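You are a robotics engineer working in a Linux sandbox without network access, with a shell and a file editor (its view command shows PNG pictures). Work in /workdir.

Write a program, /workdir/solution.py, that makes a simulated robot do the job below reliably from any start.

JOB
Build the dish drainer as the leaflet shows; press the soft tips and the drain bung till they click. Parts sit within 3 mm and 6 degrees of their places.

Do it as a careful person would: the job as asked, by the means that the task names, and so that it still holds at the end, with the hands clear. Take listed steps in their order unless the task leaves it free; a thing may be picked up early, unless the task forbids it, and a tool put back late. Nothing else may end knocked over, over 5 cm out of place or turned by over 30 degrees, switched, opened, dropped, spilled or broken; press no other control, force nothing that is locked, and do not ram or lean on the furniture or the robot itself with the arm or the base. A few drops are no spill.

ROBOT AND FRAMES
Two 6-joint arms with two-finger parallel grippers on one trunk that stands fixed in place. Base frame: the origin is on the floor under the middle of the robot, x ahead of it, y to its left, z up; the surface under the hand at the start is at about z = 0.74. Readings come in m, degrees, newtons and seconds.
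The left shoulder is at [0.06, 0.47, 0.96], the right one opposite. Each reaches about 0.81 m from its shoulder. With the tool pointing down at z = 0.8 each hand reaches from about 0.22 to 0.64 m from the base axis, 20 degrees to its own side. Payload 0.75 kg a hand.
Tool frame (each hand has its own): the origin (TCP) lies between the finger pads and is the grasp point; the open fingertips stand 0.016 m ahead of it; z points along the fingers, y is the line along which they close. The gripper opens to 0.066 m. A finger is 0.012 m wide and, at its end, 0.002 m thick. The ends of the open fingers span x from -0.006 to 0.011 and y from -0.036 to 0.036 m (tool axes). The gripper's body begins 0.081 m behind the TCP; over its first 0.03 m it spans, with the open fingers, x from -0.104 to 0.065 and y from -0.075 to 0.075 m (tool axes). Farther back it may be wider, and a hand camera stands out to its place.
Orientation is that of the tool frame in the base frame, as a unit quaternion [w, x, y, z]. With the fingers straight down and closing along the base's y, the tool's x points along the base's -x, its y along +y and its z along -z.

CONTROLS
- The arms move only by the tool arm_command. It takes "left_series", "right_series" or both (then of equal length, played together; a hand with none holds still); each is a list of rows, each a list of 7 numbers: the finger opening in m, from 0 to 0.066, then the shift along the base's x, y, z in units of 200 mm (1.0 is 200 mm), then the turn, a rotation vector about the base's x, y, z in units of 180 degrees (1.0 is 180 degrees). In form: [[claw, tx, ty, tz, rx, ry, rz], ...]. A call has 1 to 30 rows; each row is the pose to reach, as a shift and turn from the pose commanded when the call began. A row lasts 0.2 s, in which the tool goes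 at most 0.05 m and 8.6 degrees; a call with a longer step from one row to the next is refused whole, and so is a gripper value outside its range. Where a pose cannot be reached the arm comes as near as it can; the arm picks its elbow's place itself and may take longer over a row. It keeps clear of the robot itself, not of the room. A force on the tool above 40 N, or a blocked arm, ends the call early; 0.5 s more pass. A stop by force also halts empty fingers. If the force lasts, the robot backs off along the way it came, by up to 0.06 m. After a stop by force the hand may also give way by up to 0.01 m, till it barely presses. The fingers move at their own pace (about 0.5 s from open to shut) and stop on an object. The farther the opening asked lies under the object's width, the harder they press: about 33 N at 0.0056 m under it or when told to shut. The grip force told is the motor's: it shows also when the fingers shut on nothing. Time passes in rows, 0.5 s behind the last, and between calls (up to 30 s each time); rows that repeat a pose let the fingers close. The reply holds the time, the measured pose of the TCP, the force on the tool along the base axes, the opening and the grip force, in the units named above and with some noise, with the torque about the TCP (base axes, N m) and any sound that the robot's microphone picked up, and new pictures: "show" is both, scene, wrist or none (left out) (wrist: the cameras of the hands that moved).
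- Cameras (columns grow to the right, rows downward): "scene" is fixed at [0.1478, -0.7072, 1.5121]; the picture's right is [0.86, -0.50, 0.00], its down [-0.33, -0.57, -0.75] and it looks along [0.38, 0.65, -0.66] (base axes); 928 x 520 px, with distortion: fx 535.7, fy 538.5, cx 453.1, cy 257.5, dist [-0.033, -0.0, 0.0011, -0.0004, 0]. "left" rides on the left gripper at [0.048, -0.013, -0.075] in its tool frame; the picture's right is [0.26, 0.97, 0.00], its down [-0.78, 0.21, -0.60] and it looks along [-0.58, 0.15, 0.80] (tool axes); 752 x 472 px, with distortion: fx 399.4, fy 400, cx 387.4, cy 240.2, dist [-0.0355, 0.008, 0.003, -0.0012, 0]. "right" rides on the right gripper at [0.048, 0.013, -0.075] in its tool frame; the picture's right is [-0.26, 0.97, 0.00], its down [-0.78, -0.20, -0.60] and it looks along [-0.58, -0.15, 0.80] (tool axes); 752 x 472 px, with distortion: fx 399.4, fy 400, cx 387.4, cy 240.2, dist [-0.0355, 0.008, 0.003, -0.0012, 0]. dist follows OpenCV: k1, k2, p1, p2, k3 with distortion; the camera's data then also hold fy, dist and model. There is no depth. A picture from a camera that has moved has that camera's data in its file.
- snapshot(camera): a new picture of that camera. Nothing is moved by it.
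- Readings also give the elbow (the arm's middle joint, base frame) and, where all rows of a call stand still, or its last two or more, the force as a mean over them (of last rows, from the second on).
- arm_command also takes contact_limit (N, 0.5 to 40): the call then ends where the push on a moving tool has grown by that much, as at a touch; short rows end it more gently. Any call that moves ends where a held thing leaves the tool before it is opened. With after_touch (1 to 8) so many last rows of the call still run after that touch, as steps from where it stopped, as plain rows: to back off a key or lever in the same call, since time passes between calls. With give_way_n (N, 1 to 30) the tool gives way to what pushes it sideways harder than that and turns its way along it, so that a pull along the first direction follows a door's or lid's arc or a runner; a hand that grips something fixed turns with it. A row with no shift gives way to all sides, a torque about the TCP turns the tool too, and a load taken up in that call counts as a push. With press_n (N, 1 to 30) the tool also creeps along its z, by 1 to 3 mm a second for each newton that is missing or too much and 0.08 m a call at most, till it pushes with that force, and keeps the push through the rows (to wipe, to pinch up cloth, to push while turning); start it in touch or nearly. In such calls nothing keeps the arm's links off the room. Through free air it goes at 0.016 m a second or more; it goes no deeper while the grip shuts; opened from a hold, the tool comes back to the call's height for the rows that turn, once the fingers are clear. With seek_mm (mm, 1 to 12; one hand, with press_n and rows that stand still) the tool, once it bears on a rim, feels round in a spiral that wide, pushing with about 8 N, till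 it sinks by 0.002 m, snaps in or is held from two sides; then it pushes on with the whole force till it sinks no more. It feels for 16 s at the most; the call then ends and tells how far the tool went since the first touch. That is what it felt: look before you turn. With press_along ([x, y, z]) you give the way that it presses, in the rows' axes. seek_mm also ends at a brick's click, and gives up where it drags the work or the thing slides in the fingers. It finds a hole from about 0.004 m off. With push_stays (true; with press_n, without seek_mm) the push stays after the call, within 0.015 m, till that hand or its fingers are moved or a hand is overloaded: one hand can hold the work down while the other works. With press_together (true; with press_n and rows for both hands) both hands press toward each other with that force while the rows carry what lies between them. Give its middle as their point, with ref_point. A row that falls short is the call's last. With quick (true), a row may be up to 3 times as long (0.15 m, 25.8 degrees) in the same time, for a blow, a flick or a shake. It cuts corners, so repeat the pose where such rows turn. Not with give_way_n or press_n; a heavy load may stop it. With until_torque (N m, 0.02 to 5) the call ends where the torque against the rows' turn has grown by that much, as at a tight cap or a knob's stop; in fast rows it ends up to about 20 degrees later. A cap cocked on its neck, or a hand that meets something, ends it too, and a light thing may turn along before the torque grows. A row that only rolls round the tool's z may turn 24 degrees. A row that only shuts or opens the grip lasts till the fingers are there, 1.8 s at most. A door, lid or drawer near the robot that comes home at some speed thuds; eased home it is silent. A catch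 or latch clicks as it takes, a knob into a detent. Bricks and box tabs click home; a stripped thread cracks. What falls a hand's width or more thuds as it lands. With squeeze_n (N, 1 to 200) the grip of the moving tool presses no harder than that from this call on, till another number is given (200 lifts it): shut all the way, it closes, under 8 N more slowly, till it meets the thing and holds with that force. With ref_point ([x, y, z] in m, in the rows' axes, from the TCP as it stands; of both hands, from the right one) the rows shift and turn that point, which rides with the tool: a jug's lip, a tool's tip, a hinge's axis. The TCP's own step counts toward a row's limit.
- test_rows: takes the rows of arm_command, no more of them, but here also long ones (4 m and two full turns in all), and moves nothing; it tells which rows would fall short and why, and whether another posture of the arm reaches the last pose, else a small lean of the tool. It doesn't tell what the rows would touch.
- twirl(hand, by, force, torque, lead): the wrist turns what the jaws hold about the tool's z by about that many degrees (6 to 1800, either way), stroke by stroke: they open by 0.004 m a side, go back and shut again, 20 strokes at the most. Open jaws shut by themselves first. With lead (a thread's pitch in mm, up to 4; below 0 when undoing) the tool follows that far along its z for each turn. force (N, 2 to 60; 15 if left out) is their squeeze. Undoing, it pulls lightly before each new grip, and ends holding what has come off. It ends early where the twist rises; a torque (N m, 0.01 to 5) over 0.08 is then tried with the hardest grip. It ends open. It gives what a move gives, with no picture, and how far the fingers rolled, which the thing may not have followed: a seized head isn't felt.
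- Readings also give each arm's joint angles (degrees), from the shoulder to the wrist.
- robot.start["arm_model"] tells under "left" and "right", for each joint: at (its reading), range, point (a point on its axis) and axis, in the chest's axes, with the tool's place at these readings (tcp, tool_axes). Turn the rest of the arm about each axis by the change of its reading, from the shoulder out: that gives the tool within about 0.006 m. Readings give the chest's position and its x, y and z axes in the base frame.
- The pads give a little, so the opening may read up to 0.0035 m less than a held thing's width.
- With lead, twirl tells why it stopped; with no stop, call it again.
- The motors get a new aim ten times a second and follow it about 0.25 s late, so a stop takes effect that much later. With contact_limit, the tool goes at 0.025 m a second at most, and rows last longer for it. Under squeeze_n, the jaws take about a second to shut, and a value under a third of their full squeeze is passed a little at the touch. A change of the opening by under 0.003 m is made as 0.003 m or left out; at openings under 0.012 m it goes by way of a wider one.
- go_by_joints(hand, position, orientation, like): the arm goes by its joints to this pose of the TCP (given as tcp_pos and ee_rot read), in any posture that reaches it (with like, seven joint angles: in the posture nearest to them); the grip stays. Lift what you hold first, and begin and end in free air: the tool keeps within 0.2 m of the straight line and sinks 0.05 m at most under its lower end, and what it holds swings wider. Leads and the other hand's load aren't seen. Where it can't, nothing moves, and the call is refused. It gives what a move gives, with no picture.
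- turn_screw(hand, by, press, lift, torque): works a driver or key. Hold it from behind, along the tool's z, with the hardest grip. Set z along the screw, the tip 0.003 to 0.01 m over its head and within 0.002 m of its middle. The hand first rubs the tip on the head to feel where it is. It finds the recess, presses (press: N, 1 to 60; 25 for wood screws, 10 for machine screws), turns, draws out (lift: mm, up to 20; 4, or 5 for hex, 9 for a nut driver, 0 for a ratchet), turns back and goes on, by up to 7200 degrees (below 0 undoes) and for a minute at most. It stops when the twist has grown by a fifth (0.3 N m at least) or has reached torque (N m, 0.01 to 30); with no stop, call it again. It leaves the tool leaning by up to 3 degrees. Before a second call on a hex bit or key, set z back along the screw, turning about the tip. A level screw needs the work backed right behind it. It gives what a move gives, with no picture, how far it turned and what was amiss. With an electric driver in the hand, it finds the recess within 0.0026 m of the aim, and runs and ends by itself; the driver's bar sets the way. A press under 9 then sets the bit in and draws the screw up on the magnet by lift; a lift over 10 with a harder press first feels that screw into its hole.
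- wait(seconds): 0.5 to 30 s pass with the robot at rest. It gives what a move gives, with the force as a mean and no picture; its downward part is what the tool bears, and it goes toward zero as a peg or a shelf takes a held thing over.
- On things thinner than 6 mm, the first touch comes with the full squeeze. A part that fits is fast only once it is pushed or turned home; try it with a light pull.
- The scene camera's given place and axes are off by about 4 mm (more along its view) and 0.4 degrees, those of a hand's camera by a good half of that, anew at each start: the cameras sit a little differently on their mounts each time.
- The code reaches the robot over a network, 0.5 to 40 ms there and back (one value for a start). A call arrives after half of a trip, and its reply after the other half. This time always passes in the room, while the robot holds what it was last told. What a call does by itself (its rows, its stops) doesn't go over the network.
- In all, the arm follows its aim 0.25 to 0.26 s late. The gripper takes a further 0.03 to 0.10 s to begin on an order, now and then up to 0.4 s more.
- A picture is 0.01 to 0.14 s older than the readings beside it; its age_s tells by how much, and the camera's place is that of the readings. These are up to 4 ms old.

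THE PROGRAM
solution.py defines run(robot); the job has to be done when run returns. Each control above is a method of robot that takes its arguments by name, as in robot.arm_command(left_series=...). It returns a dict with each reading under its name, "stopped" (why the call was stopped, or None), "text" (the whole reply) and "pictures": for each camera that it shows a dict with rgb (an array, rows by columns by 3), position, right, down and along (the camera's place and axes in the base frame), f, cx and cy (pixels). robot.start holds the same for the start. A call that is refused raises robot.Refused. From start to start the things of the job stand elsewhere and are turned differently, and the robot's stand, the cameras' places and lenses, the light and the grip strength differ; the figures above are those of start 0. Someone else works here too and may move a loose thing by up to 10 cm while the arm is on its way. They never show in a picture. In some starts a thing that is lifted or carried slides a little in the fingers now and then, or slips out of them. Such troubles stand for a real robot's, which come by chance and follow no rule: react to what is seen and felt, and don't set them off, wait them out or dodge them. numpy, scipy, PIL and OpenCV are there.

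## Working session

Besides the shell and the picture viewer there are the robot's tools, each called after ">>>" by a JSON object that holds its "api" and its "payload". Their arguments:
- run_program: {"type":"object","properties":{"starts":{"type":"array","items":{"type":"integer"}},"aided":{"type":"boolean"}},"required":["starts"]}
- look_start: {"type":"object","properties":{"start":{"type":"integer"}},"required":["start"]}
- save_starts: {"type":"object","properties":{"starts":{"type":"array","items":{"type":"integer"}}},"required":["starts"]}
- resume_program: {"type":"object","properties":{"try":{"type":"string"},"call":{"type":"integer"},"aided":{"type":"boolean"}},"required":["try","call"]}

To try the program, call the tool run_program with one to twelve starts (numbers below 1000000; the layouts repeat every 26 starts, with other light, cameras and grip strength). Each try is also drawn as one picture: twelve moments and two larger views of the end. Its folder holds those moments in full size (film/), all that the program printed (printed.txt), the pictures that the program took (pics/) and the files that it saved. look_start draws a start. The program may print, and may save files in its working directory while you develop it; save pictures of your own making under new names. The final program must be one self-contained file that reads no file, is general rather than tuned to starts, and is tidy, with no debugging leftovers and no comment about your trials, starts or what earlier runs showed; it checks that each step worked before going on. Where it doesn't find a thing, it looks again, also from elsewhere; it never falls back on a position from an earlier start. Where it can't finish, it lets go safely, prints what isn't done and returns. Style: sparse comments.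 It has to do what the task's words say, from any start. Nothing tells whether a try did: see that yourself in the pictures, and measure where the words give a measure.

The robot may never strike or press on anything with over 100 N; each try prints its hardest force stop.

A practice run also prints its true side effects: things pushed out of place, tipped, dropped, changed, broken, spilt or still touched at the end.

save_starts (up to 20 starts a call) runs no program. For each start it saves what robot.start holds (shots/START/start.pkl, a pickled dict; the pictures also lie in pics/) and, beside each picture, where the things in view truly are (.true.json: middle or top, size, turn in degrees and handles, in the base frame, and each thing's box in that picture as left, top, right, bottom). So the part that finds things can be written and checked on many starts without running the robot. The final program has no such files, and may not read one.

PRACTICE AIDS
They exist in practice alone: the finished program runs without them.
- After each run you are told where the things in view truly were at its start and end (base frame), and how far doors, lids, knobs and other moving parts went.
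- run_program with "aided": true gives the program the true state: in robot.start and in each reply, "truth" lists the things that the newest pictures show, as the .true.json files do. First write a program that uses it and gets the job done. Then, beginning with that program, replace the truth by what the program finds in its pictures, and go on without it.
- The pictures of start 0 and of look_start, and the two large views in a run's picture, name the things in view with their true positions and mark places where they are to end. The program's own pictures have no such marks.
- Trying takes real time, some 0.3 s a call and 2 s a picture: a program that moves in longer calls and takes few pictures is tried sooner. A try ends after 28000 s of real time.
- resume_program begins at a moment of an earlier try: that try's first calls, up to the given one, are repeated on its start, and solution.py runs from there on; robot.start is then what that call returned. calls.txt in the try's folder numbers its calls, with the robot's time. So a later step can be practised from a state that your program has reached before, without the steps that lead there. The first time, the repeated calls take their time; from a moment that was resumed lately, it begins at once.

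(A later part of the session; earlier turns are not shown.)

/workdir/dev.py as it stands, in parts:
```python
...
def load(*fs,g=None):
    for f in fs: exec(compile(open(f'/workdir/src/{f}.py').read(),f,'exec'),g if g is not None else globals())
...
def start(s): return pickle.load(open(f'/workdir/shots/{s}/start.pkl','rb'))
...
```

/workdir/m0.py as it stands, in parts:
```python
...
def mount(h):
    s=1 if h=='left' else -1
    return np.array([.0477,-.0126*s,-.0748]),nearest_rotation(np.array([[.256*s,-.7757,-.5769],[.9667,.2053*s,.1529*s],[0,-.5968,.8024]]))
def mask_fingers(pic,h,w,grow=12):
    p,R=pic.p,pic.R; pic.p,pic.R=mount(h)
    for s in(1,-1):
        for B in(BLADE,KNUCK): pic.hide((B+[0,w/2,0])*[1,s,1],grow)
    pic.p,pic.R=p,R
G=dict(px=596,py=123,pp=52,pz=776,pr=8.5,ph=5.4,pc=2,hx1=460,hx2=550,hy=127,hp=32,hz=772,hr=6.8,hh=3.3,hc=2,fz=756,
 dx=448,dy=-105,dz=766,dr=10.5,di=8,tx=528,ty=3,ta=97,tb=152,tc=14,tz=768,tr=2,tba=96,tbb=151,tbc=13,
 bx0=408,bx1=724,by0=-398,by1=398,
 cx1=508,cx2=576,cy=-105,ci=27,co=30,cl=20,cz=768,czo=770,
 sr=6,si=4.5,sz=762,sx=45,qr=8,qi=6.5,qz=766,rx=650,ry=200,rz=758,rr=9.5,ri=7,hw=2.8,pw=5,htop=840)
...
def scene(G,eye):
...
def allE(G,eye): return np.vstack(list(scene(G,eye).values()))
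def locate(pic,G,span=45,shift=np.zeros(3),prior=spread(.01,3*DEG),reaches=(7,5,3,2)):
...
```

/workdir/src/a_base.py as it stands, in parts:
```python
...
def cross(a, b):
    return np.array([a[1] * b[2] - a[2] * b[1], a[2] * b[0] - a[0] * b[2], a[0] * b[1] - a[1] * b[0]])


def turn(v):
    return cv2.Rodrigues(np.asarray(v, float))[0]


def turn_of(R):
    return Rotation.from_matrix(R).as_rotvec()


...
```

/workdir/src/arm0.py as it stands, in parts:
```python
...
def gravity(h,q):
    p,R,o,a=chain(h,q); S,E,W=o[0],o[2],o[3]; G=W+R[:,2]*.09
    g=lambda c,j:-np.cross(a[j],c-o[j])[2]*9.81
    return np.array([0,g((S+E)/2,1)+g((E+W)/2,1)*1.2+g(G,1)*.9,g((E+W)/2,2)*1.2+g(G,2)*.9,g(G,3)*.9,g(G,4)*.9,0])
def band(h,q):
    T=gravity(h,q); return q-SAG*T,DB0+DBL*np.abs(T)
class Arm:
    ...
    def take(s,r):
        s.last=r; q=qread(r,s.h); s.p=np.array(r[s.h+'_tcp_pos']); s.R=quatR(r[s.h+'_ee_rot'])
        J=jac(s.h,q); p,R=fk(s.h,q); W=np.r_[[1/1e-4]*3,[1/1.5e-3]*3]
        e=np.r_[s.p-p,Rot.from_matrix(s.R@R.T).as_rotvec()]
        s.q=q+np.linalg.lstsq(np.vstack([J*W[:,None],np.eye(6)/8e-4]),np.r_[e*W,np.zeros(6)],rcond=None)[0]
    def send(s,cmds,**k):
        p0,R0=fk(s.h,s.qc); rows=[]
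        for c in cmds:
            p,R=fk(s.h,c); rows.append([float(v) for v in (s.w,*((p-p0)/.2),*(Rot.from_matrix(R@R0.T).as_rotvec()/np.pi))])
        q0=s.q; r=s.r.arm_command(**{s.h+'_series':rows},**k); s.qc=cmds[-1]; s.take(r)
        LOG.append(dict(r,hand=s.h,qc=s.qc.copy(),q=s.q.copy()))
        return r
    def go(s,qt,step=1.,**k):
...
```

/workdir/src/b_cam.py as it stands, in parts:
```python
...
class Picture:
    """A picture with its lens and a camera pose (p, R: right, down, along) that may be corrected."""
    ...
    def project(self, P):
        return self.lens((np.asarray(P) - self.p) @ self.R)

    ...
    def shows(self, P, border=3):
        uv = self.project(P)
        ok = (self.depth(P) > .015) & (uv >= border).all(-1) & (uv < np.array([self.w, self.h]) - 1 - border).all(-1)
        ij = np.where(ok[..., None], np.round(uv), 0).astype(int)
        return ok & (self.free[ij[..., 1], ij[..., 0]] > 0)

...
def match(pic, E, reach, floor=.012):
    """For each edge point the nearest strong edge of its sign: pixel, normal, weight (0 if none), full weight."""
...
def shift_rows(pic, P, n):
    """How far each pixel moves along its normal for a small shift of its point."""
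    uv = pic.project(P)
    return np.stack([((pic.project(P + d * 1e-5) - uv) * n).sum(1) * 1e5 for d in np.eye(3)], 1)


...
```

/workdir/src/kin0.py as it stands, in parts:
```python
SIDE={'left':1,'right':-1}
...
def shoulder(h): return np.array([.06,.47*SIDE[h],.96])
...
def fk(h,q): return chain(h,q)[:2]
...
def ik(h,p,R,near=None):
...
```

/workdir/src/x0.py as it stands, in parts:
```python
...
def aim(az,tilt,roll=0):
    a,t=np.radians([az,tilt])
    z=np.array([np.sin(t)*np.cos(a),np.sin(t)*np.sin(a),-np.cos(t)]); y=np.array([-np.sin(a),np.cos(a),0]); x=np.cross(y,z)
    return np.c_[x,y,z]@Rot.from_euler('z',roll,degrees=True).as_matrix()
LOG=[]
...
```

View /workdir/v/a.png

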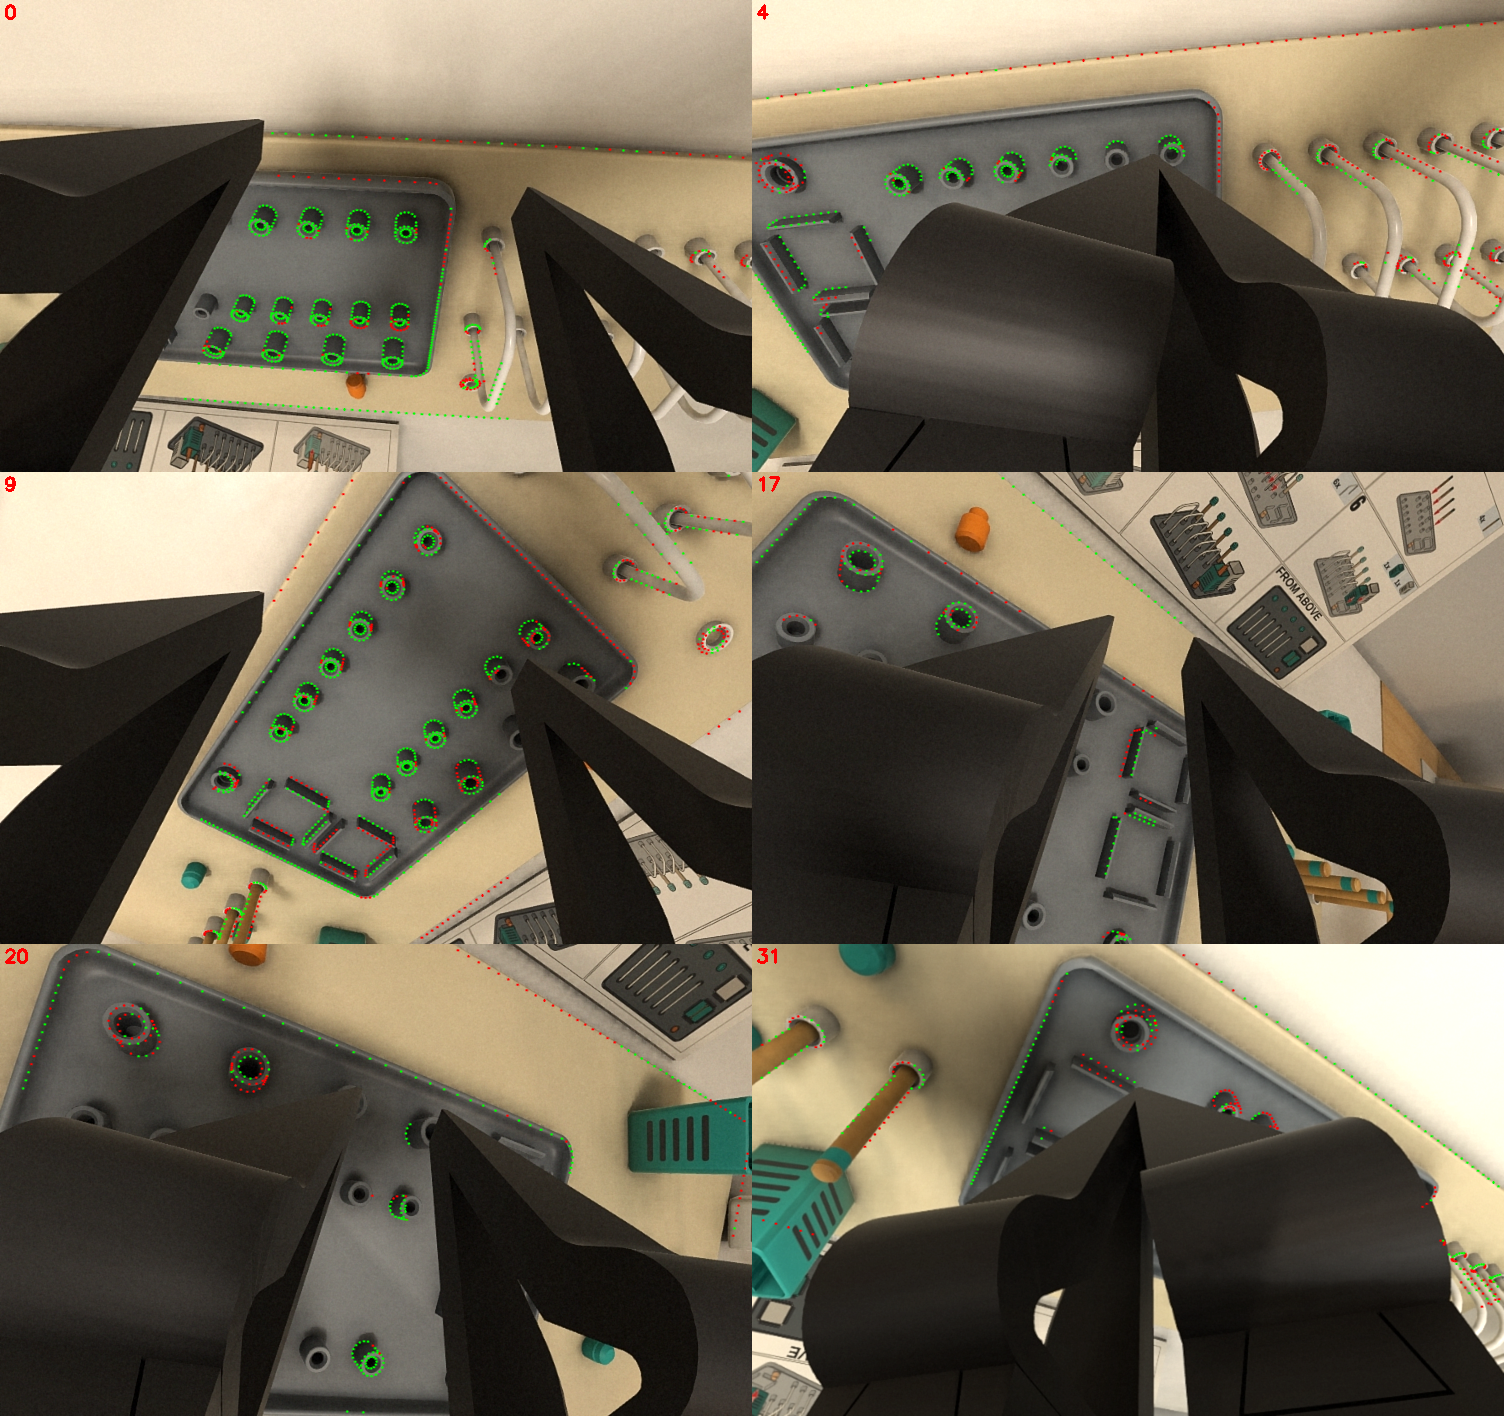

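```bash
cd /workdir; cat > t11.py <<'E'
import m0
from m0 import *
V=pickle.load(open('V.pkl','rb'))
pics=[]
for v in V:
    pic=Picture(v['data']); mask_fingers(pic,v['h'],v['w'],10); pic.p,pic.R=v['p'].copy(),v['R']; pic.v=v
    if v['sup']>120 and (v['s']!=18 or v['i']%2): pics.append(pic)
for s in (0,1,2,3,4,5,8,9,11,13,16,17,22,24):
    pic=Picture(start(s)['pictures']['scene']); f=locate(pic,G,15); pic.v=None; pics.append(pic)
keys=list(G); K=len(keys); G=dict(G); G0=dict(G)
for it,reach in enumerate((8,7,6,5,4,3,3,2,2)):
    H=np.zeros((K,K));g=np.zeros(K);B=[];st={}
    for pic in pics:
        m0.FIX=None; m0.REC.clear(); S=scene(G,pic.p); rec=list(m0.REC); E=np.vstack(list(S.values())); nm=np.concatenate([[k]*len(e) for k,e in S.items()])
        ok=pic.shows(E[:,:3]); uv,n,w,full=match(pic,E[ok],min(reach,4) if pic.v is None else reach); P=E[ok,:3]; Sr=shift_rows(pic,P,n); r=((uv-pic.project(P))*n).sum(1)
        if it in(0,4):
            D=np.zeros((K,)+E[:,:3].shape,np.float32)
            if not hasattr(pic,'x'): pass
        # parameter derivatives, by groups of independent use
        Jt=np.zeros((len(P),K))
        for j,k in enumerate(keys):
            m0.FIX=list(rec); E2=allE({**G,k:G[k]+.01},pic.p); Jt[:,j]=((E2[ok,:3]-P)*Sr).sum(1)*100
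        J=np.c_[Jt,-Sr*MM,-np.cross(P-pic.p,Sr)*DEG]; W=w/(1+(r/(.25*reach))**2)
        A=J.T@(J*W[:,None]); b=J.T@(W*r); C=np.linalg.inv(A[K:,K:]+np.diag([.01]*3+[.1]*3))
        H+=A[:K,:K]-A[:K,K:]@C@A[K:,:K]; g+=b[:K]-A[:K,K:]@C@b[K:]; B.append((C,b[K:],A[K:,:K]))
        for k in S:
            m=nm[ok]==k; st.setdefault(k,np.zeros(3)); st[k]+=[full[m].sum(),(w[m]*(abs(r[m])<1.2)).sum(),(w[m]*(abs(r[m])<1.2)*abs(r[m])).sum()]
    m0.FIX=None
    dt=np.linalg.solve(H+np.eye(K)*.5,g)*1.3
    for j,k in enumerate(keys): G[k]+=dt[j]
    for pic,(C,bx,A) in zip(pics,B):
        x=C@(bx-A@dt); pic.p=pic.p+x[:3]*MM; pic.R=turn(x[3:]*DEG)@pic.R
    print(reach,' '.join('%s %.2f/%.2f'%(k,a[1]/a[0],a[2]/a[1]) for k,a in st.items()),flush=True)
print({k:round(float(v),2) for k,v in G.items()})
pickle.dump(G,open('G.pkl','wb'))
for pic in pics:
    if pic.v: pic.v['p'],pic.v['R']=pic.p,pic.R
pickle.dump(V,open('V.pkl','wb'))
E
time python3 t11.py
```

```text
8 peg 0.62/0.54 hoop 0.77/0.44 drain 0.33/0.57 rim 0.73/0.41 base 0.62/0.63 board 0.62/0.36 boardfoot 0.81/0.40 rails 0.47/0.58 hold 0.39/0.53 hoops 0.37/0.52 phold 0.36/0.55 pegs 0.75/0.45 bring 0.34/0.54
7 peg 0.85/0.36 hoop 0.86/0.33 drain 0.67/0.51 rim 0.80/0.43 base 0.75/0.35 board 0.70/0.36 boardfoot 0.89/0.42 rails 0.76/0.45 hold 0.45/0.50 hoops 0.43/0.50 phold 0.65/0.48 pegs 0.81/0.31 bring 0.45/0.54
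6 peg 0.86/0.32 hoop 0.87/0.31 drain 0.72/0.42 rim 0.83/0.44 base 0.71/0.32 board 0.74/0.34 boardfoot 0.89/0.42 rails 0.87/0.29 hold 0.55/0.48 hoops 0.46/0.50 phold 0.68/0.38 pegs 0.82/0.28 bring 0.60/0.52
5 peg 0.87/0.31 hoop 0.88/0.30 drain 0.77/0.42 rim 0.86/0.42 base 0.70/0.31 board 0.77/0.32 boardfoot 0.88/0.43 rails 0.89/0.27 hold 0.64/0.42 hoops 0.48/0.49 phold 0.68/0.37 pegs 0.82/0.27 bring 0.72/0.49
4 peg 0.87/0.30 hoop 0.88/0.30 drain 0.83/0.42 rim 0.90/0.41 base 0.71/0.30 board 0.78/0.31 boardfoot 0.86/0.43 rails 0.89/0.26 hold 0.67/0.37 hoops 0.48/0.49 phold 0.68/0.36 pegs 0.82/0.27 bring 0.76/0.49
3 peg 0.88/0.29 hoop 0.88/0.29 drain 0.84/0.40 rim 0.92/0.39 base 0.72/0.30 board 0.79/0.30 boardfoot 0.86/0.42 rails 0.91/0.25 hold 0.69/0.35 hoops 0.48/0.49 phold 0.69/0.36 pegs 0.83/0.27 bring 0.77/0.49
3 peg 0.88/0.29 hoop 0.88/0.29 drain 0.85/0.40 rim 0.92/0.37 base 0.73/0.30 board 0.80/0.29 boardfoot 0.84/0.41 rails 0.91/0.23 hold 0.69/0.32 hoops 0.48/0.49 phold 0.70/0.35 pegs 0.85/0.27 bring 0.77/0.48
2 peg 0.88/0.29 hoop 0.88/0.29 drain 0.85/0.40 rim 0.93/0.35 base 0.74/0.28 board 0.81/0.29 boardfoot 0.84/0.40 rails 0.91/0.22 hold 0.69/0.32 hoops 0.48/0.48 phold 0.71/0.35 pegs 0.86/0.26 bring 0.77/0.48
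2 peg 0.88/0.29 hoop 0.88/0.29 drain 0.85/0.39 rim 0.93/0.32 base 0.76/0.28 board 0.81/0.28 boardfoot 0.81/0.38 rails 0.91/0.21 hold 0.69/0.30 hoops 0.47/0.47 phold 0.71/0.35 pegs 0.86/0.26 bring 0.77/0.46
{'px': 596.12, 'py': 123.04, 'pp': 51.98, 'pz': 778.4, 'pr': 8.94, 'ph': 4.88, 'pc': 1.6, 'hx1': 461.11, 'hx2': 551.09, 'hy': 128.03, 'hp': 31.99, 'hz': 774.39, 'hr': 6.9, 'hh': 2.91, 'hc': 1.57, 'fz': 759.01, 'dx': 451.03, 'dy': -104.97, 'dz': 764.86, 'dr': 10.42, 'di': 5.91, 'tx': 528.03, 'ty': 3.0, 'ta': 96.23, 'tb': 151.14, 'tc': 12.79, 'tz': 770.67, 'tr': -0.49, 'tba': 98.77, 'tbb': 151.19, 'tbc': 17.4, 'bx0': 408.62, 'bx1': 727.52, 'by0': -395.95, 'by1': 402.15, 'cx1': 510.12, 'cx2': 580.15, 'cy': -105.03, 'ci': 26.65, 'co': 30.52, 'cl': 19.8, 'cz': 767.47, 'czo': 770.12, 'sr': 7.06, 'si': 4.5, 'sz': 766.32, 'sx': 44.98, 'qr': 9.14, 'qi': 6.5, 'qz': 768.21, 'rx': 653.03, 'ry': 202.98, 'rz': 759.11, 'rr': 10.04, 'ri': 5.99, 'hw': 2.85, 'pw': 4.76, 'htop': 841.44}
real	8m28.904s
user	10m6.074s
sys	0m1.213s
```

```bash
cd /workdir
cat > t12.py <<'E'
import m0
from m0 import *
G=pickle.load(open('G.pkl','rb')); V=pickle.load(open('V.pkl','rb'))
for v in V:
    pic=Picture(v['data']); mask_fingers(pic,v['h'],v['w'],10); pic.p,pic.R=v['p'].copy(),v['R']
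    f=locate(pic,G,0,reaches=(6,4,3,2)); m0.REC.clear()
    if f.share<.7:
        pic.p,pic.R=v['p0'].copy(),v['R0']; locate(pic,G,45,reaches=(9,7,5,3,2)); f=locate(pic,G,0,reaches=(4,3,2))
    v['p'],v['R'],v['info'],v['share'],v['sup']=pic.p,pic.R,f.info,f.share,f.support
pickle.dump(V,open('V.pkl','wb'))
print(np.sort([v['share'] for v in V])[::6])
print(np.median([np.sqrt(np.diag(np.linalg.inv(v['info']+np.eye(6))))*np.r_[[1e3]*3,[57]*3] for v in V],0))
E
python3 t12.py
cat > t13.py <<'E'
from m0 import *
Rot=Rotation
exec(open('src/kin0.py').read()); LOG=[]; exec(open('src/arm0.py').read())
from scipy.optimize import least_squares
V=pickle.load(open('V.pkl','rb'))
def run(s,h,use,show=False):
    U=[v for v in V if v['s']==s and v['h']==h and v['share']>.7]; sh=np.array([.05,.05,0])*(s==18); mp,mR=mount(h)
    for v in U:
        v['T']=gravity(h,v['q']); mid,db=band(h,v['q']); v['fr']=np.clip((v['qc']-mid)/db,-1,1); v['L']=np.linalg.cholesky(np.linalg.inv(np.linalg.inv(v['info']+np.eye(6))+np.diag([.0002**2]*3+[.0005**2]*3))).T
    def res(x,raw=False):
        X=x.reshape(-1,6); out=[]
        for v in U:
            q=v['q']; dq=X[1]+X[2]*v['T']*use[0]+X[3]*v['fr']*use[1]+X[4]*np.tanh(v['T']/.05)*use[2]+X[5]*q*use[3]+use[4]*(X[6]*np.sin(q)+X[7]*np.cos(q))
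            p,R=fk(h,q+dq*DEG); Rb=turn(X[8,3:]*DEG*use[5]); p=shoulder(h)+Rb@(p-shoulder(h))+X[8,:3]*MM*use[5]; R=Rb@R
            cp=p+R@(mp+X[0,:3]*MM); cR=R@turn(X[0,3:]*DEG)@mR
            e=np.r_[v['p']+sh-cp,turn_of(v['R']@cR.T)]
            out.append(e*np.r_[[1e3]*3,[1/DEG]*3] if raw else v['L']@e)
        return np.array(out) if raw else np.r_[np.ravel(out),x*.1]
    r=least_squares(res,np.zeros(54),loss='soft_l1',f_scale=2); e=res(r.x,True)
    print(s,h,use,len(U),'cost %.0f'%r.cost,np.median(abs(e),0)*1.48)
    if show: print(r.x.reshape(-1,6)[[0,1]+[i+2 for i in range(4) if use[i]]+[6,7]*use[4]+[8]*use[5]])
    return U,e
if __name__=='__main__':
  for use in([0]*6,[1,0,0,0,0,0],[1,1,0,0,0,0],[1,0,1,0,0,0],[1,0,0,1,0,0],[1,0,0,0,1,0],[1,0,0,0,0,1]):
    for s,h in((0,'left'),(0,'right'),(3,'left')): run(s,h,use)
  for s,h in((0,'left'),(0,'right'),(3,'left')): run(s,h,[1,1,1,0,0,0],True)
E
time python3 t13.py
```

```text
[0.35 0.63 0.67 0.73 0.76 0.77 0.79 0.81 0.81 0.82 0.83 0.84 0.85 0.85 0.86 0.86 0.87 0.87 0.88 0.88 0.89 0.9  0.9  0.9  0.91 0.91 0.92 0.92 0.93 0.94]
[0.46 0.35 0.36 0.07 0.1  0.04]
0 left [0, 0, 0, 0, 0, 0] 29 cost 496 [3.03 0.96 1.66 0.15 0.72 0.09]
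0 right [0, 0, 0, 0, 0, 0] 24 cost 429 [2.18 1.36 0.88 0.13 0.36 0.08]
3 left [0, 0, 0, 0, 0, 0] 29 cost 335 [1.82 1.18 0.68 0.13 0.35 0.07]
0 left [1, 0, 0, 0, 0, 0] 29 cost 482 [2.97 1.07 1.91 0.19 0.68 0.08]
0 right [1, 0, 0, 0, 0, 0] 24 cost 370 [2.13 1.12 0.75 0.18 0.33 0.07]
3 left [1, 0, 0, 0, 0, 0] 29 cost 257 [1.26 1.21 0.79 0.12 0.26 0.06]
0 left [1, 1, 0, 0, 0, 0] 29 cost 470 [2.85 1.13 1.82 0.2  0.63 0.05]
0 right [1, 1, 0, 0, 0, 0] 24 cost 366 [2.01 1.2  0.71 0.18 0.35 0.07]
3 left [1, 1, 0, 0, 0, 0] 29 cost 252 [1.29 1.18 0.69 0.13 0.28 0.07]
0 left [1, 0, 1, 0, 0, 0] 29 cost 482 [2.95 1.04 1.92 0.2  0.69 0.08]
0 right [1, 0, 1, 0, 0, 0] 24 cost 360 [1.91 1.23 0.72 0.21 0.33 0.07]
3 left [1, 0, 1, 0, 0, 0] 29 cost 253 [1.2  1.16 0.74 0.11 0.25 0.07]
0 left [1, 0, 0, 1, 0, 0] 29 cost 439 [2.13 0.97 1.14 0.16 0.5  0.12]
0 right [1, 0, 0, 1, 0, 0] 24 cost 298 [1.8  1.09 0.81 0.14 0.31 0.1 ]
3 left [1, 0, 0, 1, 0, 0] 29 cost 204 [1.33 0.95 0.52 0.11 0.27 0.1 ]
0 left [1, 0, 0, 0, 1, 0] 29 cost 417 [2.3  0.95 1.02 0.17 0.46 0.11]
0 right [1, 0, 0, 0, 1, 0] 24 cost 276 [1.32 1.18 0.83 0.16 0.3  0.08]
3 left [1, 0, 0, 0, 1, 0] 29 cost 197 [1.08 0.87 0.5  0.11 0.26 0.09]
0 left [1, 0, 0, 0, 0, 1] 29 cost 126 [0.35 0.32 0.22 0.05 0.07 0.06]
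0 right [1, 0, 0, 0, 0, 1] 24 cost 144 [0.41 0.28 0.42 0.04 0.09 0.04]
3 left [1, 0, 0, 0, 0, 1] 29 cost 68 [0.41 0.28 0.21 0.04 0.05 0.04]
0 left [1, 1, 1, 0, 0, 0] 29 cost 469 [2.85 1.13 1.8  0.2  0.62 0.05]
[[-1.06 -0.76  1.65 -0.12 -0.13 -0.57]
 [ 0.88  0.33 -0.16 -1.47  2.6  -1.44]
 [-0.   -0.   -0.23 -0.18  0.12  0.  ]
 [ 0.   -0.02  0.    0.02 -0.03 -0.04]
 [ 0.    0.33 -0.16  0.02  0.01  0.  ]]
0 right [1, 1, 1, 0, 0, 0] 24 cost 358 [1.82 1.21 0.6  0.2  0.32 0.07]
[[-1.74 -0.29  1.75  0.21 -0.01 -0.07]
 [ 0.63 -1.12  0.46 -0.21 -2.37  0.06]
 [ 0.    0.07  0.18  0.7   0.5   0.  ]
 [ 0.01  0.01  0.   -0.02  0.01 -0.01]
 [-0.   -1.12  0.46 -0.05 -0.11  0.  ]]
3 left [1, 1, 1, 0, 0, 0] 29 cost 247 [1.21 1.15 0.62 0.13 0.25 0.07]
[[-2.96  1.61  0.34  0.13  0.03 -0.5 ]
 [-0.    0.79 -0.62  0.87  1.86  0.19]
 [-0.   -0.05 -0.03 -0.9  -0.43 -0.  ]
 [-0.02 -0.01 -0.    0.02  0.   -0.01]
 [-0.    0.79 -0.62  0.08  0.04  0.  ]]
real	1m3.576s
user	1m41.210s
sys	0m0.142s
```

```bash
cd /workdir; export OMP_NUM_THREADS=1 OPENBLAS_NUM_THREADS=1; cat > t14.py <<'E'
from t13 import *
for use in([0,0,0,0,0,1],[1,1,0,0,0,1],[1,0,1,0,0,1],[1,0,0,1,0,1],[1,0,0,0,1,1]):
    for s,h in((0,'left'),(0,'right'),(3,'left')): run(s,h,use)
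for s in(0,3,18):
    for h in SIDE: run(s,h,[1,0,0,0,0,1],True)
E
time python3 t14.py
```

```text
0 left [0, 0, 0, 0, 0, 1] 29 cost 130 [0.29 0.35 0.26 0.06 0.06 0.06]
0 right [0, 0, 0, 0, 0, 1] 24 cost 151 [0.39 0.29 0.33 0.05 0.1  0.05]
3 left [0, 0, 0, 0, 0, 1] 29 cost 70 [0.4  0.28 0.22 0.04 0.06 0.04]
0 left [1, 1, 0, 0, 0, 1] 29 cost 121 [0.34 0.32 0.21 0.05 0.07 0.05]
0 right [1, 1, 0, 0, 0, 1] 24 cost 143 [0.39 0.31 0.41 0.05 0.08 0.04]
3 left [1, 1, 0, 0, 0, 1] 29 cost 67 [0.35 0.28 0.22 0.04 0.05 0.05]
0 left [1, 0, 1, 0, 0, 1] 29 cost 123 [0.37 0.36 0.24 0.06 0.07 0.05]
0 right [1, 0, 1, 0, 0, 1] 24 cost 144 [0.41 0.29 0.41 0.04 0.09 0.04]
3 left [1, 0, 1, 0, 0, 1] 29 cost 67 [0.43 0.28 0.22 0.04 0.06 0.04]
0 left [1, 0, 0, 1, 0, 1] 29 cost 125 [0.35 0.3  0.23 0.05 0.05 0.06]
0 right [1, 0, 0, 1, 0, 1] 24 cost 141 [0.39 0.31 0.39 0.05 0.1  0.04]
3 left [1, 0, 0, 1, 0, 1] 29 cost 64 [0.28 0.27 0.23 0.05 0.03 0.05]
0 left [1, 0, 0, 0, 1, 1] 29 cost 114 [0.32 0.31 0.25 0.05 0.07 0.05]
0 right [1, 0, 0, 0, 1, 1] 24 cost 137 [0.43 0.3  0.35 0.06 0.12 0.03]
3 left [1, 0, 0, 0, 1, 1] 29 cost 54 [0.31 0.24 0.25 0.04 0.04 0.04]
0 left [1, 0, 0, 0, 0, 1] 29 cost 126 [0.35 0.32 0.22 0.05 0.07 0.06]
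[[-1.25 -1.47  1.81  0.07 -0.11 -0.5 ]
 [ 0.18 -0.38 -0.4  -1.16  2.62 -2.01]
 [-0.   -0.01 -0.05 -0.25 -0.09  0.  ]
 [ 6.34  1.95  0.4   0.05  0.78  0.18]]
0 right [1, 0, 0, 0, 0, 1] 24 cost 144 [0.41 0.28 0.42 0.04 0.09 0.04]
[[-1.27 -1.23 -1.88  0.35 -0.09  0.16]
 [ 0.11  0.24 -1.14 -0.34 -1.93 -0.58]
 [ 0.   -0.02  0.14 -0.16 -0.3   0.  ]
 [-8.3  -1.07  0.31  0.04  0.29  0.09]]
3 left [1, 0, 0, 0, 0, 1] 29 cost 68 [0.41 0.28 0.21 0.04 0.05 0.04]
[[-3.15  1.12  2.8   0.24  0.04 -0.42]
 [-0.15  0.67 -0.26  0.83  1.63 -0.17]
 [ 0.   -0.01 -0.03 -0.04  0.02  0.  ]
 [ 4.22  0.08  2.13 -0.06 -0.16 -0.14]]
3 right [1, 0, 0, 0, 0, 1] 25 cost 66 [0.31 0.31 0.43 0.03 0.07 0.02]
[[ 1.99 -2.7  -1.62  0.36  0.25 -1.47]
 [ 0.08  0.73 -0.44 -1.04 -1.43 -4.22]
 [-0.   -0.01  0.06 -0.07 -0.06 -0.  ]
 [-6.22  1.92  1.23  0.03 -0.49  0.08]]
18 left [1, 0, 0, 0, 0, 1] 28 cost 62 [0.3  0.26 0.3  0.04 0.08 0.03]
[[-2.53  0.77  2.68  0.02 -0.13  1.22]
 [ 0.29 -0.   -0.27 -2.05  0.38  1.3 ]
 [-0.   -0.   -0.   -0.27 -0.05 -0.  ]
 [ 0.24  2.18  0.27 -0.09  0.14  0.29]]
18 right [1, 0, 0, 0, 0, 1] 30 cost 128 [0.42 0.33 0.46 0.07 0.1  0.06]
[[-1.81  1.34 -0.29  0.06 -0.07 -0.09]
 [ 0.05  0.27 -0.45 -0.43 -1.74  1.42]
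 [ 0.   -0.    0.06  0.07 -0.03  0.  ]
 [-7.38  0.55  0.64  0.09 -0.1   0.04]]
real	0m58.783s
user	0m58.526s
sys	0m0.151s
```

```bash
cd /workdir
cat src/x0.py src/kin0.py src/arm0.py > solution.py; cat >> solution.py <<'E'
def run(robot):
    np.set_printoptions(precision=2,suppress=True,linewidth=170)
    f=open('log.txt','w'); P=lambda *a:print(*a,file=f,flush=True)
    h='left'; a=Arm(robot,h); A={'right':Arm(robot,'right')}
    A['right'].go(ik('right',np.array([.36,-.4,1.05]),aim(0,0)))
    R=aim(-35,45); p=np.array([.6,.07,.98])
    a.go(ik(h,p+[0,0,.04],R)); 
    for k in range(3):
        a.go(ik(h,p+[0,0,.03],R)); a.go(ik(h,p,R)); P('move',(a.p-p)*1e3,np.degrees(a.q))
        for i in range(4):
            if k==1: a.send([a.qc])
            else: a.take(robot.wait(seconds=.5))
            P('  ',(a.p-p)*1e3,np.degrees(a.q))
    for d in (.0002,.002):
        for i in range(8):
            pc,Rc=fk(h,a.qc); p0=a.p; a.send([ik(h,pc-[0,0,d],Rc)]*(1 if i<4 else 4)); P('step',d,(a.p-p0)*1e3,np.degrees(a.q))
    # press closed fingers on the table
    for p,R in((np.array([.36,.25,.78]),aim(-30,0)),(np.array([.69,.17,.79]),aim(-30,40))):
        a.w=0; a.go(ik(h,p+[0,0,.15],R)); a.go(ik(h,p+[0,0,.07],R)); a.go(ik(h,p,R)); pc,Rc=fk(h,a.qc)
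        for i in range(1,15):
            r=a.send([ik(h,pc-[0,0,.006*i],Rc)]*3); P('press',i*6,(a.p-p)*1e3,np.degrees(a.qc-a.q),r[h+'_mean force'],r['stopped'])
            if r['stopped']: P(r['text'][:300]); break
        for i in range(2): a.send([a.qc]); P('after',(a.p-p)*1e3)
        a.go(ik(h,p+[0,0,.02],R)); P('up',(a.p-p)*1e3);a.go(ik(h,p,R)); P('up',(a.p-p)*1e3)
        pc,Rc=fk(h,a.qc); q0=a.qc
        r=a.send([ik(h,pc-[0,0,.005*i],Rc) for i in range(1,13)],contact_limit=4); P('touch',(a.p-p)*1e3,r['stopped'],r[h+'_wrist_force'],r['time']); P(r['text'][:200])
        a.qc=q0; a.send([ik(h,pc+[0,0,.05],Rc)]); P('up50',(a.p-p)*1e3)
        a.qc=band(h,a.q)[0]
        for i in range(3): a.go(ik(h,p+[0,0,.02-.02*i],R)); P('go',(a.p-p)*1e3)
        r=a.send([a.qc]*10,press_n=15,press_along=[0,0,-1]); P('press_n',(a.p-p)*1e3,r['stopped'],r[h+'_mean force'],r['time']); P(r['text'][:300])
        a.send([a.qc]*3); P('after',(a.p-p)*1e3,a.last[h+'_mean force'])
        pc,Rc=fk(h,a.qc); a.send([ik(h,pc+[0,0,.04],Rc),ik(h,pc+[0,0,.08],Rc)]); P('up80',(a.p-p)*1e3); a.qc=band(h,a.q)[0]
        a.go(ik(h,p+[0,0,.15],R))
    pickle.dump(LOG,open('log.pkl','wb'))
E
```

```text
(no output)
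```

>>> {"api": "run_program", "payload": {"starts": [1]}}

```text
start 1: the program ran to its end; ended at 92 s after 83 calls; force stops 2, the hardest at 44 N; side effects: none; picture: runs/007_start1/film.png
truly, at the start (base frame, m): plate hoop middle [0.518, 0.368, 0.798], turned -90.0 degrees; plate hoop middle [0.518, 0.332, 0.798], turned -90.0 degrees; plate hoop middle [0.518, 0.296, 0.798], turned -90.0 degrees; plate hoop middle [0.518, 0.26, 0.798], turned -90.0 degrees; plate hoop middle [0.518, 0.224, 0.798], turned -90.0 degrees; plate hoop middle [0.518, 0.188, 0.798], turned -90.0 degrees; bamboo peg middle [0.533, -0.202, 0.802], turned 90.0 degrees; bamboo peg middle [0.533, -0.252, 0.802], turned 90.0 degrees; bamboo peg middle [0.533, -0.302, 0.802], turned 90.0 degrees; bamboo peg middle [0.533, -0.352, 0.802], turned 90.0 degrees; white cutlery cup middle [0.602, -0.207, 0.794], turned 165.0 degrees; teal cutlery cup middle [0.723, -0.378, 0.794], turned 86.0 degrees; orange cup divider middle [0.658, 0.293, 0.803], turned -90.0 degrees; soft peg tip middle [0.376, -0.312, 0.751], turned -54.0 degrees; soft peg tip middle [0.485, -0.204, 0.762], turned -37.0 degrees; soft peg tip middle [0.497, -0.395, 0.762], turned 104.0 degrees
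truly, at the end (base frame, m): plate hoop middle [0.519, 0.368, 0.798], turned -90.0 degrees; plate hoop middle [0.519, 0.332, 0.798], turned -90.0 degrees; plate hoop middle [0.519, 0.296, 0.798], turned -90.0 degrees; plate hoop middle [0.519, 0.26, 0.798], turned -90.0 degrees; plate hoop middle [0.519, 0.224, 0.798], turned -90.0 degrees; plate hoop middle [0.519, 0.188, 0.798], turned -90.0 degrees; bamboo peg middle [0.533, -0.202, 0.802], turned 90.0 degrees; bamboo peg middle [0.533, -0.302, 0.802], turned 90.0 degrees; bamboo peg middle [0.533, -0.352, 0.802], turned 90.0 degrees; white cutlery cup middle [0.602, -0.207, 0.794], turned 165.0 degrees; teal cutlery cup middle [0.723, -0.378, 0.794], turned 86.0 degrees; orange cup divider middle [0.659, 0.293, 0.803], turned -90.0 degrees; soft peg tip middle [0.376, -0.312, 0.751], turned -54.0 degrees; soft peg tip middle [0.485, -0.204, 0.762], turned -37.0 degrees; soft peg tip middle [0.497, -0.395, 0.762], turned 104.0 degrees; soft peg tip middle [0.379, -0.062, 0.751], turned 140.0 degrees
```

```bash
cd /workdir; cat $(ls -d runs/*_start1 | tail -1)/log.txt | grep -v '^left_\|^right_' | cut -c1-220
```

```text
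move [ 0.3  0.  -0.2] [-36.86  38.62  58.22   1.89  38.4   -2.71]
   [ 0.3  0.2 -1.4] [-36.84  38.63  58.42   1.88  38.2   -2.71]
   [ 0.2  0.2 -2. ] [-36.83  38.64  58.48   1.8   38.19  -2.71]
   [ 0.2  0.3 -2.5] [-36.83  38.68  58.48   1.8   38.19  -2.71]
   [ 0.   0.7 -3. ] [-36.81  38.68  58.55   1.8   38.23  -2.71]
move [1.3 0.7 1.3] [-36.84  38.5   58.28   2.32  38.18  -3.32]
   [1.  0.8 0.4] [-36.86  38.49  58.45   2.39  38.03  -3.31]
   [0.9 0.8 0. ] [-36.87  38.49  58.52   2.39  38.    -3.31]
   [ 0.9  0.4 -0.4] [-36.89  38.55  58.49   2.39  37.99  -3.32]
   [ 0.8  0.3 -0.7] [-36.9   38.56  58.5    2.39  37.99  -3.32]
move [-1.1 -0.4  1. ] [-37.03  38.26  58.74   2.28  38.02  -3.01]
   [-0.9 -0.6 -0.7] [-37.03  38.39  58.8    2.28  37.9   -3.  ]
   [-0.9 -0.5 -1.2] [-37.03  38.42  58.81   2.3   37.91  -3.  ]
   [-0.9 -0.5 -1.7] [-37.03  38.43  58.87   2.3   37.87  -3.  ]
   [-0.9 -0.4 -2.2] [-37.02  38.46  58.89   2.3   37.87  -3.  ]
step 0.0002 [ 0.3 -0.1 -0.2] [-37.01  38.51  58.87   2.3   37.78  -3.  ]
step 0.0002 [ 0.   0.1 -0.4] [-37.01  38.51  58.93   2.3   37.74  -3.  ]
step 0.0002 [0.1 0.2 0. ] [-36.99  38.5   58.97   2.3   37.68  -2.99]
step 0.0002 [ 0.   0.  -0.3] [-36.99  38.52  58.98   2.3   37.68  -2.99]
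step 0.0002 [-0.1  0.3 -0.6] [-36.97  38.51  59.1    2.31  37.6   -2.99]
step 0.0002 [ 0.   0.  -0.4] [-36.97  38.54  59.11   2.31  37.59  -2.99]
step 0.0002 [ 0.1  0.  -0.5] [-36.97  38.57  59.17   2.31  37.48  -2.99]
step 0.0002 [-0.1  0.1 -0.7] [-36.96  38.6   59.21   2.3   37.49  -3.01]
step 0.002 [ 0.2 -0.1 -0.7] [-36.96  38.61  59.39   2.31  37.19  -2.99]
step 0.002 [ 0.1 -0.1 -1.5] [-36.96  38.63  59.68   2.3   36.77  -3.  ]
step 0.002 [ 0.1  0.5 -1.4] [-36.91  38.61  60.     2.3   36.41  -3.01]
step 0.002 [-0.1  0.2 -2.2] [-36.9   38.68  60.29   2.29  36.1   -2.99]
step 0.002 [ 0.1  0.1 -0.5] [-36.88  38.68  60.42   2.29  35.9   -3.  ]
step 0.002 [ 0.1 -0.2 -2.7] [-36.89  38.82  60.7    2.29  35.48  -3.01]
step 0.002 [ 0.   0.  -2.1] [-36.89  38.92  60.91   2.3   35.21  -3.01]
step 0.002 [-0.1  0.2 -2.5] [-36.89  39.    61.23   2.38  34.83  -3.03]
press 6 [-2.7  0.8 -7.5] [ 0.22 -0.1  -0.16 -0.2   0.11  0.31] [2.54, -2.02, 4.91] None
press 12 [ -2.6   0.9 -14. ] [ 0.2  -0.17 -0.15 -0.21  0.17  0.31] [1.37, -1.42, 5.24] None
press 18 [ -3.2   1.2 -20. ] [ 0.22 -0.15 -0.19 -0.21  0.05  0.32] [0.87, -1.69, 5.0] None
press 24 [ -2.9   0.9 -23.4] [ 0.22  0.25 -0.2  -0.21 -0.19  0.32] [-0.05, -0.25, 13.36] None
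press 30 [ -2.7   0.9 -23.5] [ 0.21  1.19 -0.26 -0.21 -1.    0.32] [-5.95, 3.98, 28.96] None
press 36 [ -1.9   2.3 -23.1] [ 0.03  2.21 -0.31 -0.42 -2.02  0.15] [-10.81, 8.24, 36.62] stopped in row 3 (left hand): the force on the tool passed its limit at 44 N (the readings are from after the stop); the commanded 
time: 48.6

after [ -2.    2.2 -23.1]
after [ -1.9   2.2 -23.1]
up [ 3.  -1.4 38.6]
up [ 0.  -2.4 11.4]
touch [ -0.5  -2.2 -23.3] stopped in row 9 (left hand): the force on the tool changed by as much as was asked; the commanded pose now lies on the row's line, as far along as the tool got [-3.0, 2.4, 1.8] 54.2
time: 54.2
up50 [-5.3  1.7 16.6]
go [ 4.4 -3.1 28.1]
go [ 1.9 -1.5  5.9]
go [ -1.2  -1.2 -19.2]
press_n [ -0.4  -1.3 -23.5] None [-10.31, 6.78, 19.6] 59.8
time: 59.8
after [ -0.4  -1.3 -23.5] [-11.35, 7.86, 23.38]
up80 [-2.8  0.7 36.7]
press 6 [-0.8  0.5 -7.3] [-0.16 -0.53 -0.28 -0.01 -0.26  0.11] [-4.98, 2.07, 4.6] None
press 12 [ -1.6   0.7 -16.1] [-0.14 -0.73 -0.33 -0.14 -0.2   0.29] [-13.66, 6.33, 5.42] None
press 18 [ -0.8   0.3 -18.6] [-0.13 -0.41 -0.49 -0.09  0.07  0.14] [-5.84, 3.07, 5.61] None
press 24 [  0.   -0.1 -19. ] [-0.13  0.17 -0.69 -0.04  0.07  0.1 ] [-17.05, 7.81, 11.15] None
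press 30 [  2.   -1.3 -19. ] [-0.11  0.55 -0.51  0.02  0.11  0.09] [-23.27, 10.22, 15.4] None
press 36 [  4.9  -3.2 -19.2] [-0.12  0.59  0.29  0.36 -0.09 -0.56] [-25.21, 11.12, 17.31] None
press 42 [  6.7  -3.9 -19.2] [-0.16  0.93  0.72  0.41 -0.61 -0.51] [-25.1, 11.36, 19.58] None
press 48 [  8.5  -4.8 -19.3] [-0.15  1.35  0.81  0.38 -0.59 -0.44] [-26.5, 11.85, 23.42] None
press 54 [ 10.3  -5.7 -19. ] [-0.15  1.81  0.92  0.42 -0.69 -0.49] [-27.63, 12.65, 25.8] stopped in row 3 (left hand): the force on the tool passed its limit at 40 N (the readings are from after the stop); the commanded 
time: 78.1
le
after [ 10.3  -5.8 -19. ]
after [ 10.3  -5.8 -19. ]
up [11.4 -4.7 61.1]
up [ 8.7 -2.6 26.2]
touch [ 5.9 -0.4 13.1] stopped in row 3 (left hand): the force on the tool changed by as much as was asked; the commanded pose now lies on the row's line, as far along as the tool got [1.4, -0.5, -3.6] 83.1
time: 83.1
up50 [ 3.  -1.6 48.1]
go [ 1.4 -1.  34. ]
go [ 2.3 -1.1 12.3]
go [  1.4  -0.8 -14.5]
press_n [  9.4  -4.  -19.2] None [-23.37, 9.89, 14.55] 88.8
time: 88.8
after [  9.6  -4.1 -19.2] [-22.9, 9.74, 18.17]
up80 [ 1.3  0.  10.4]
```

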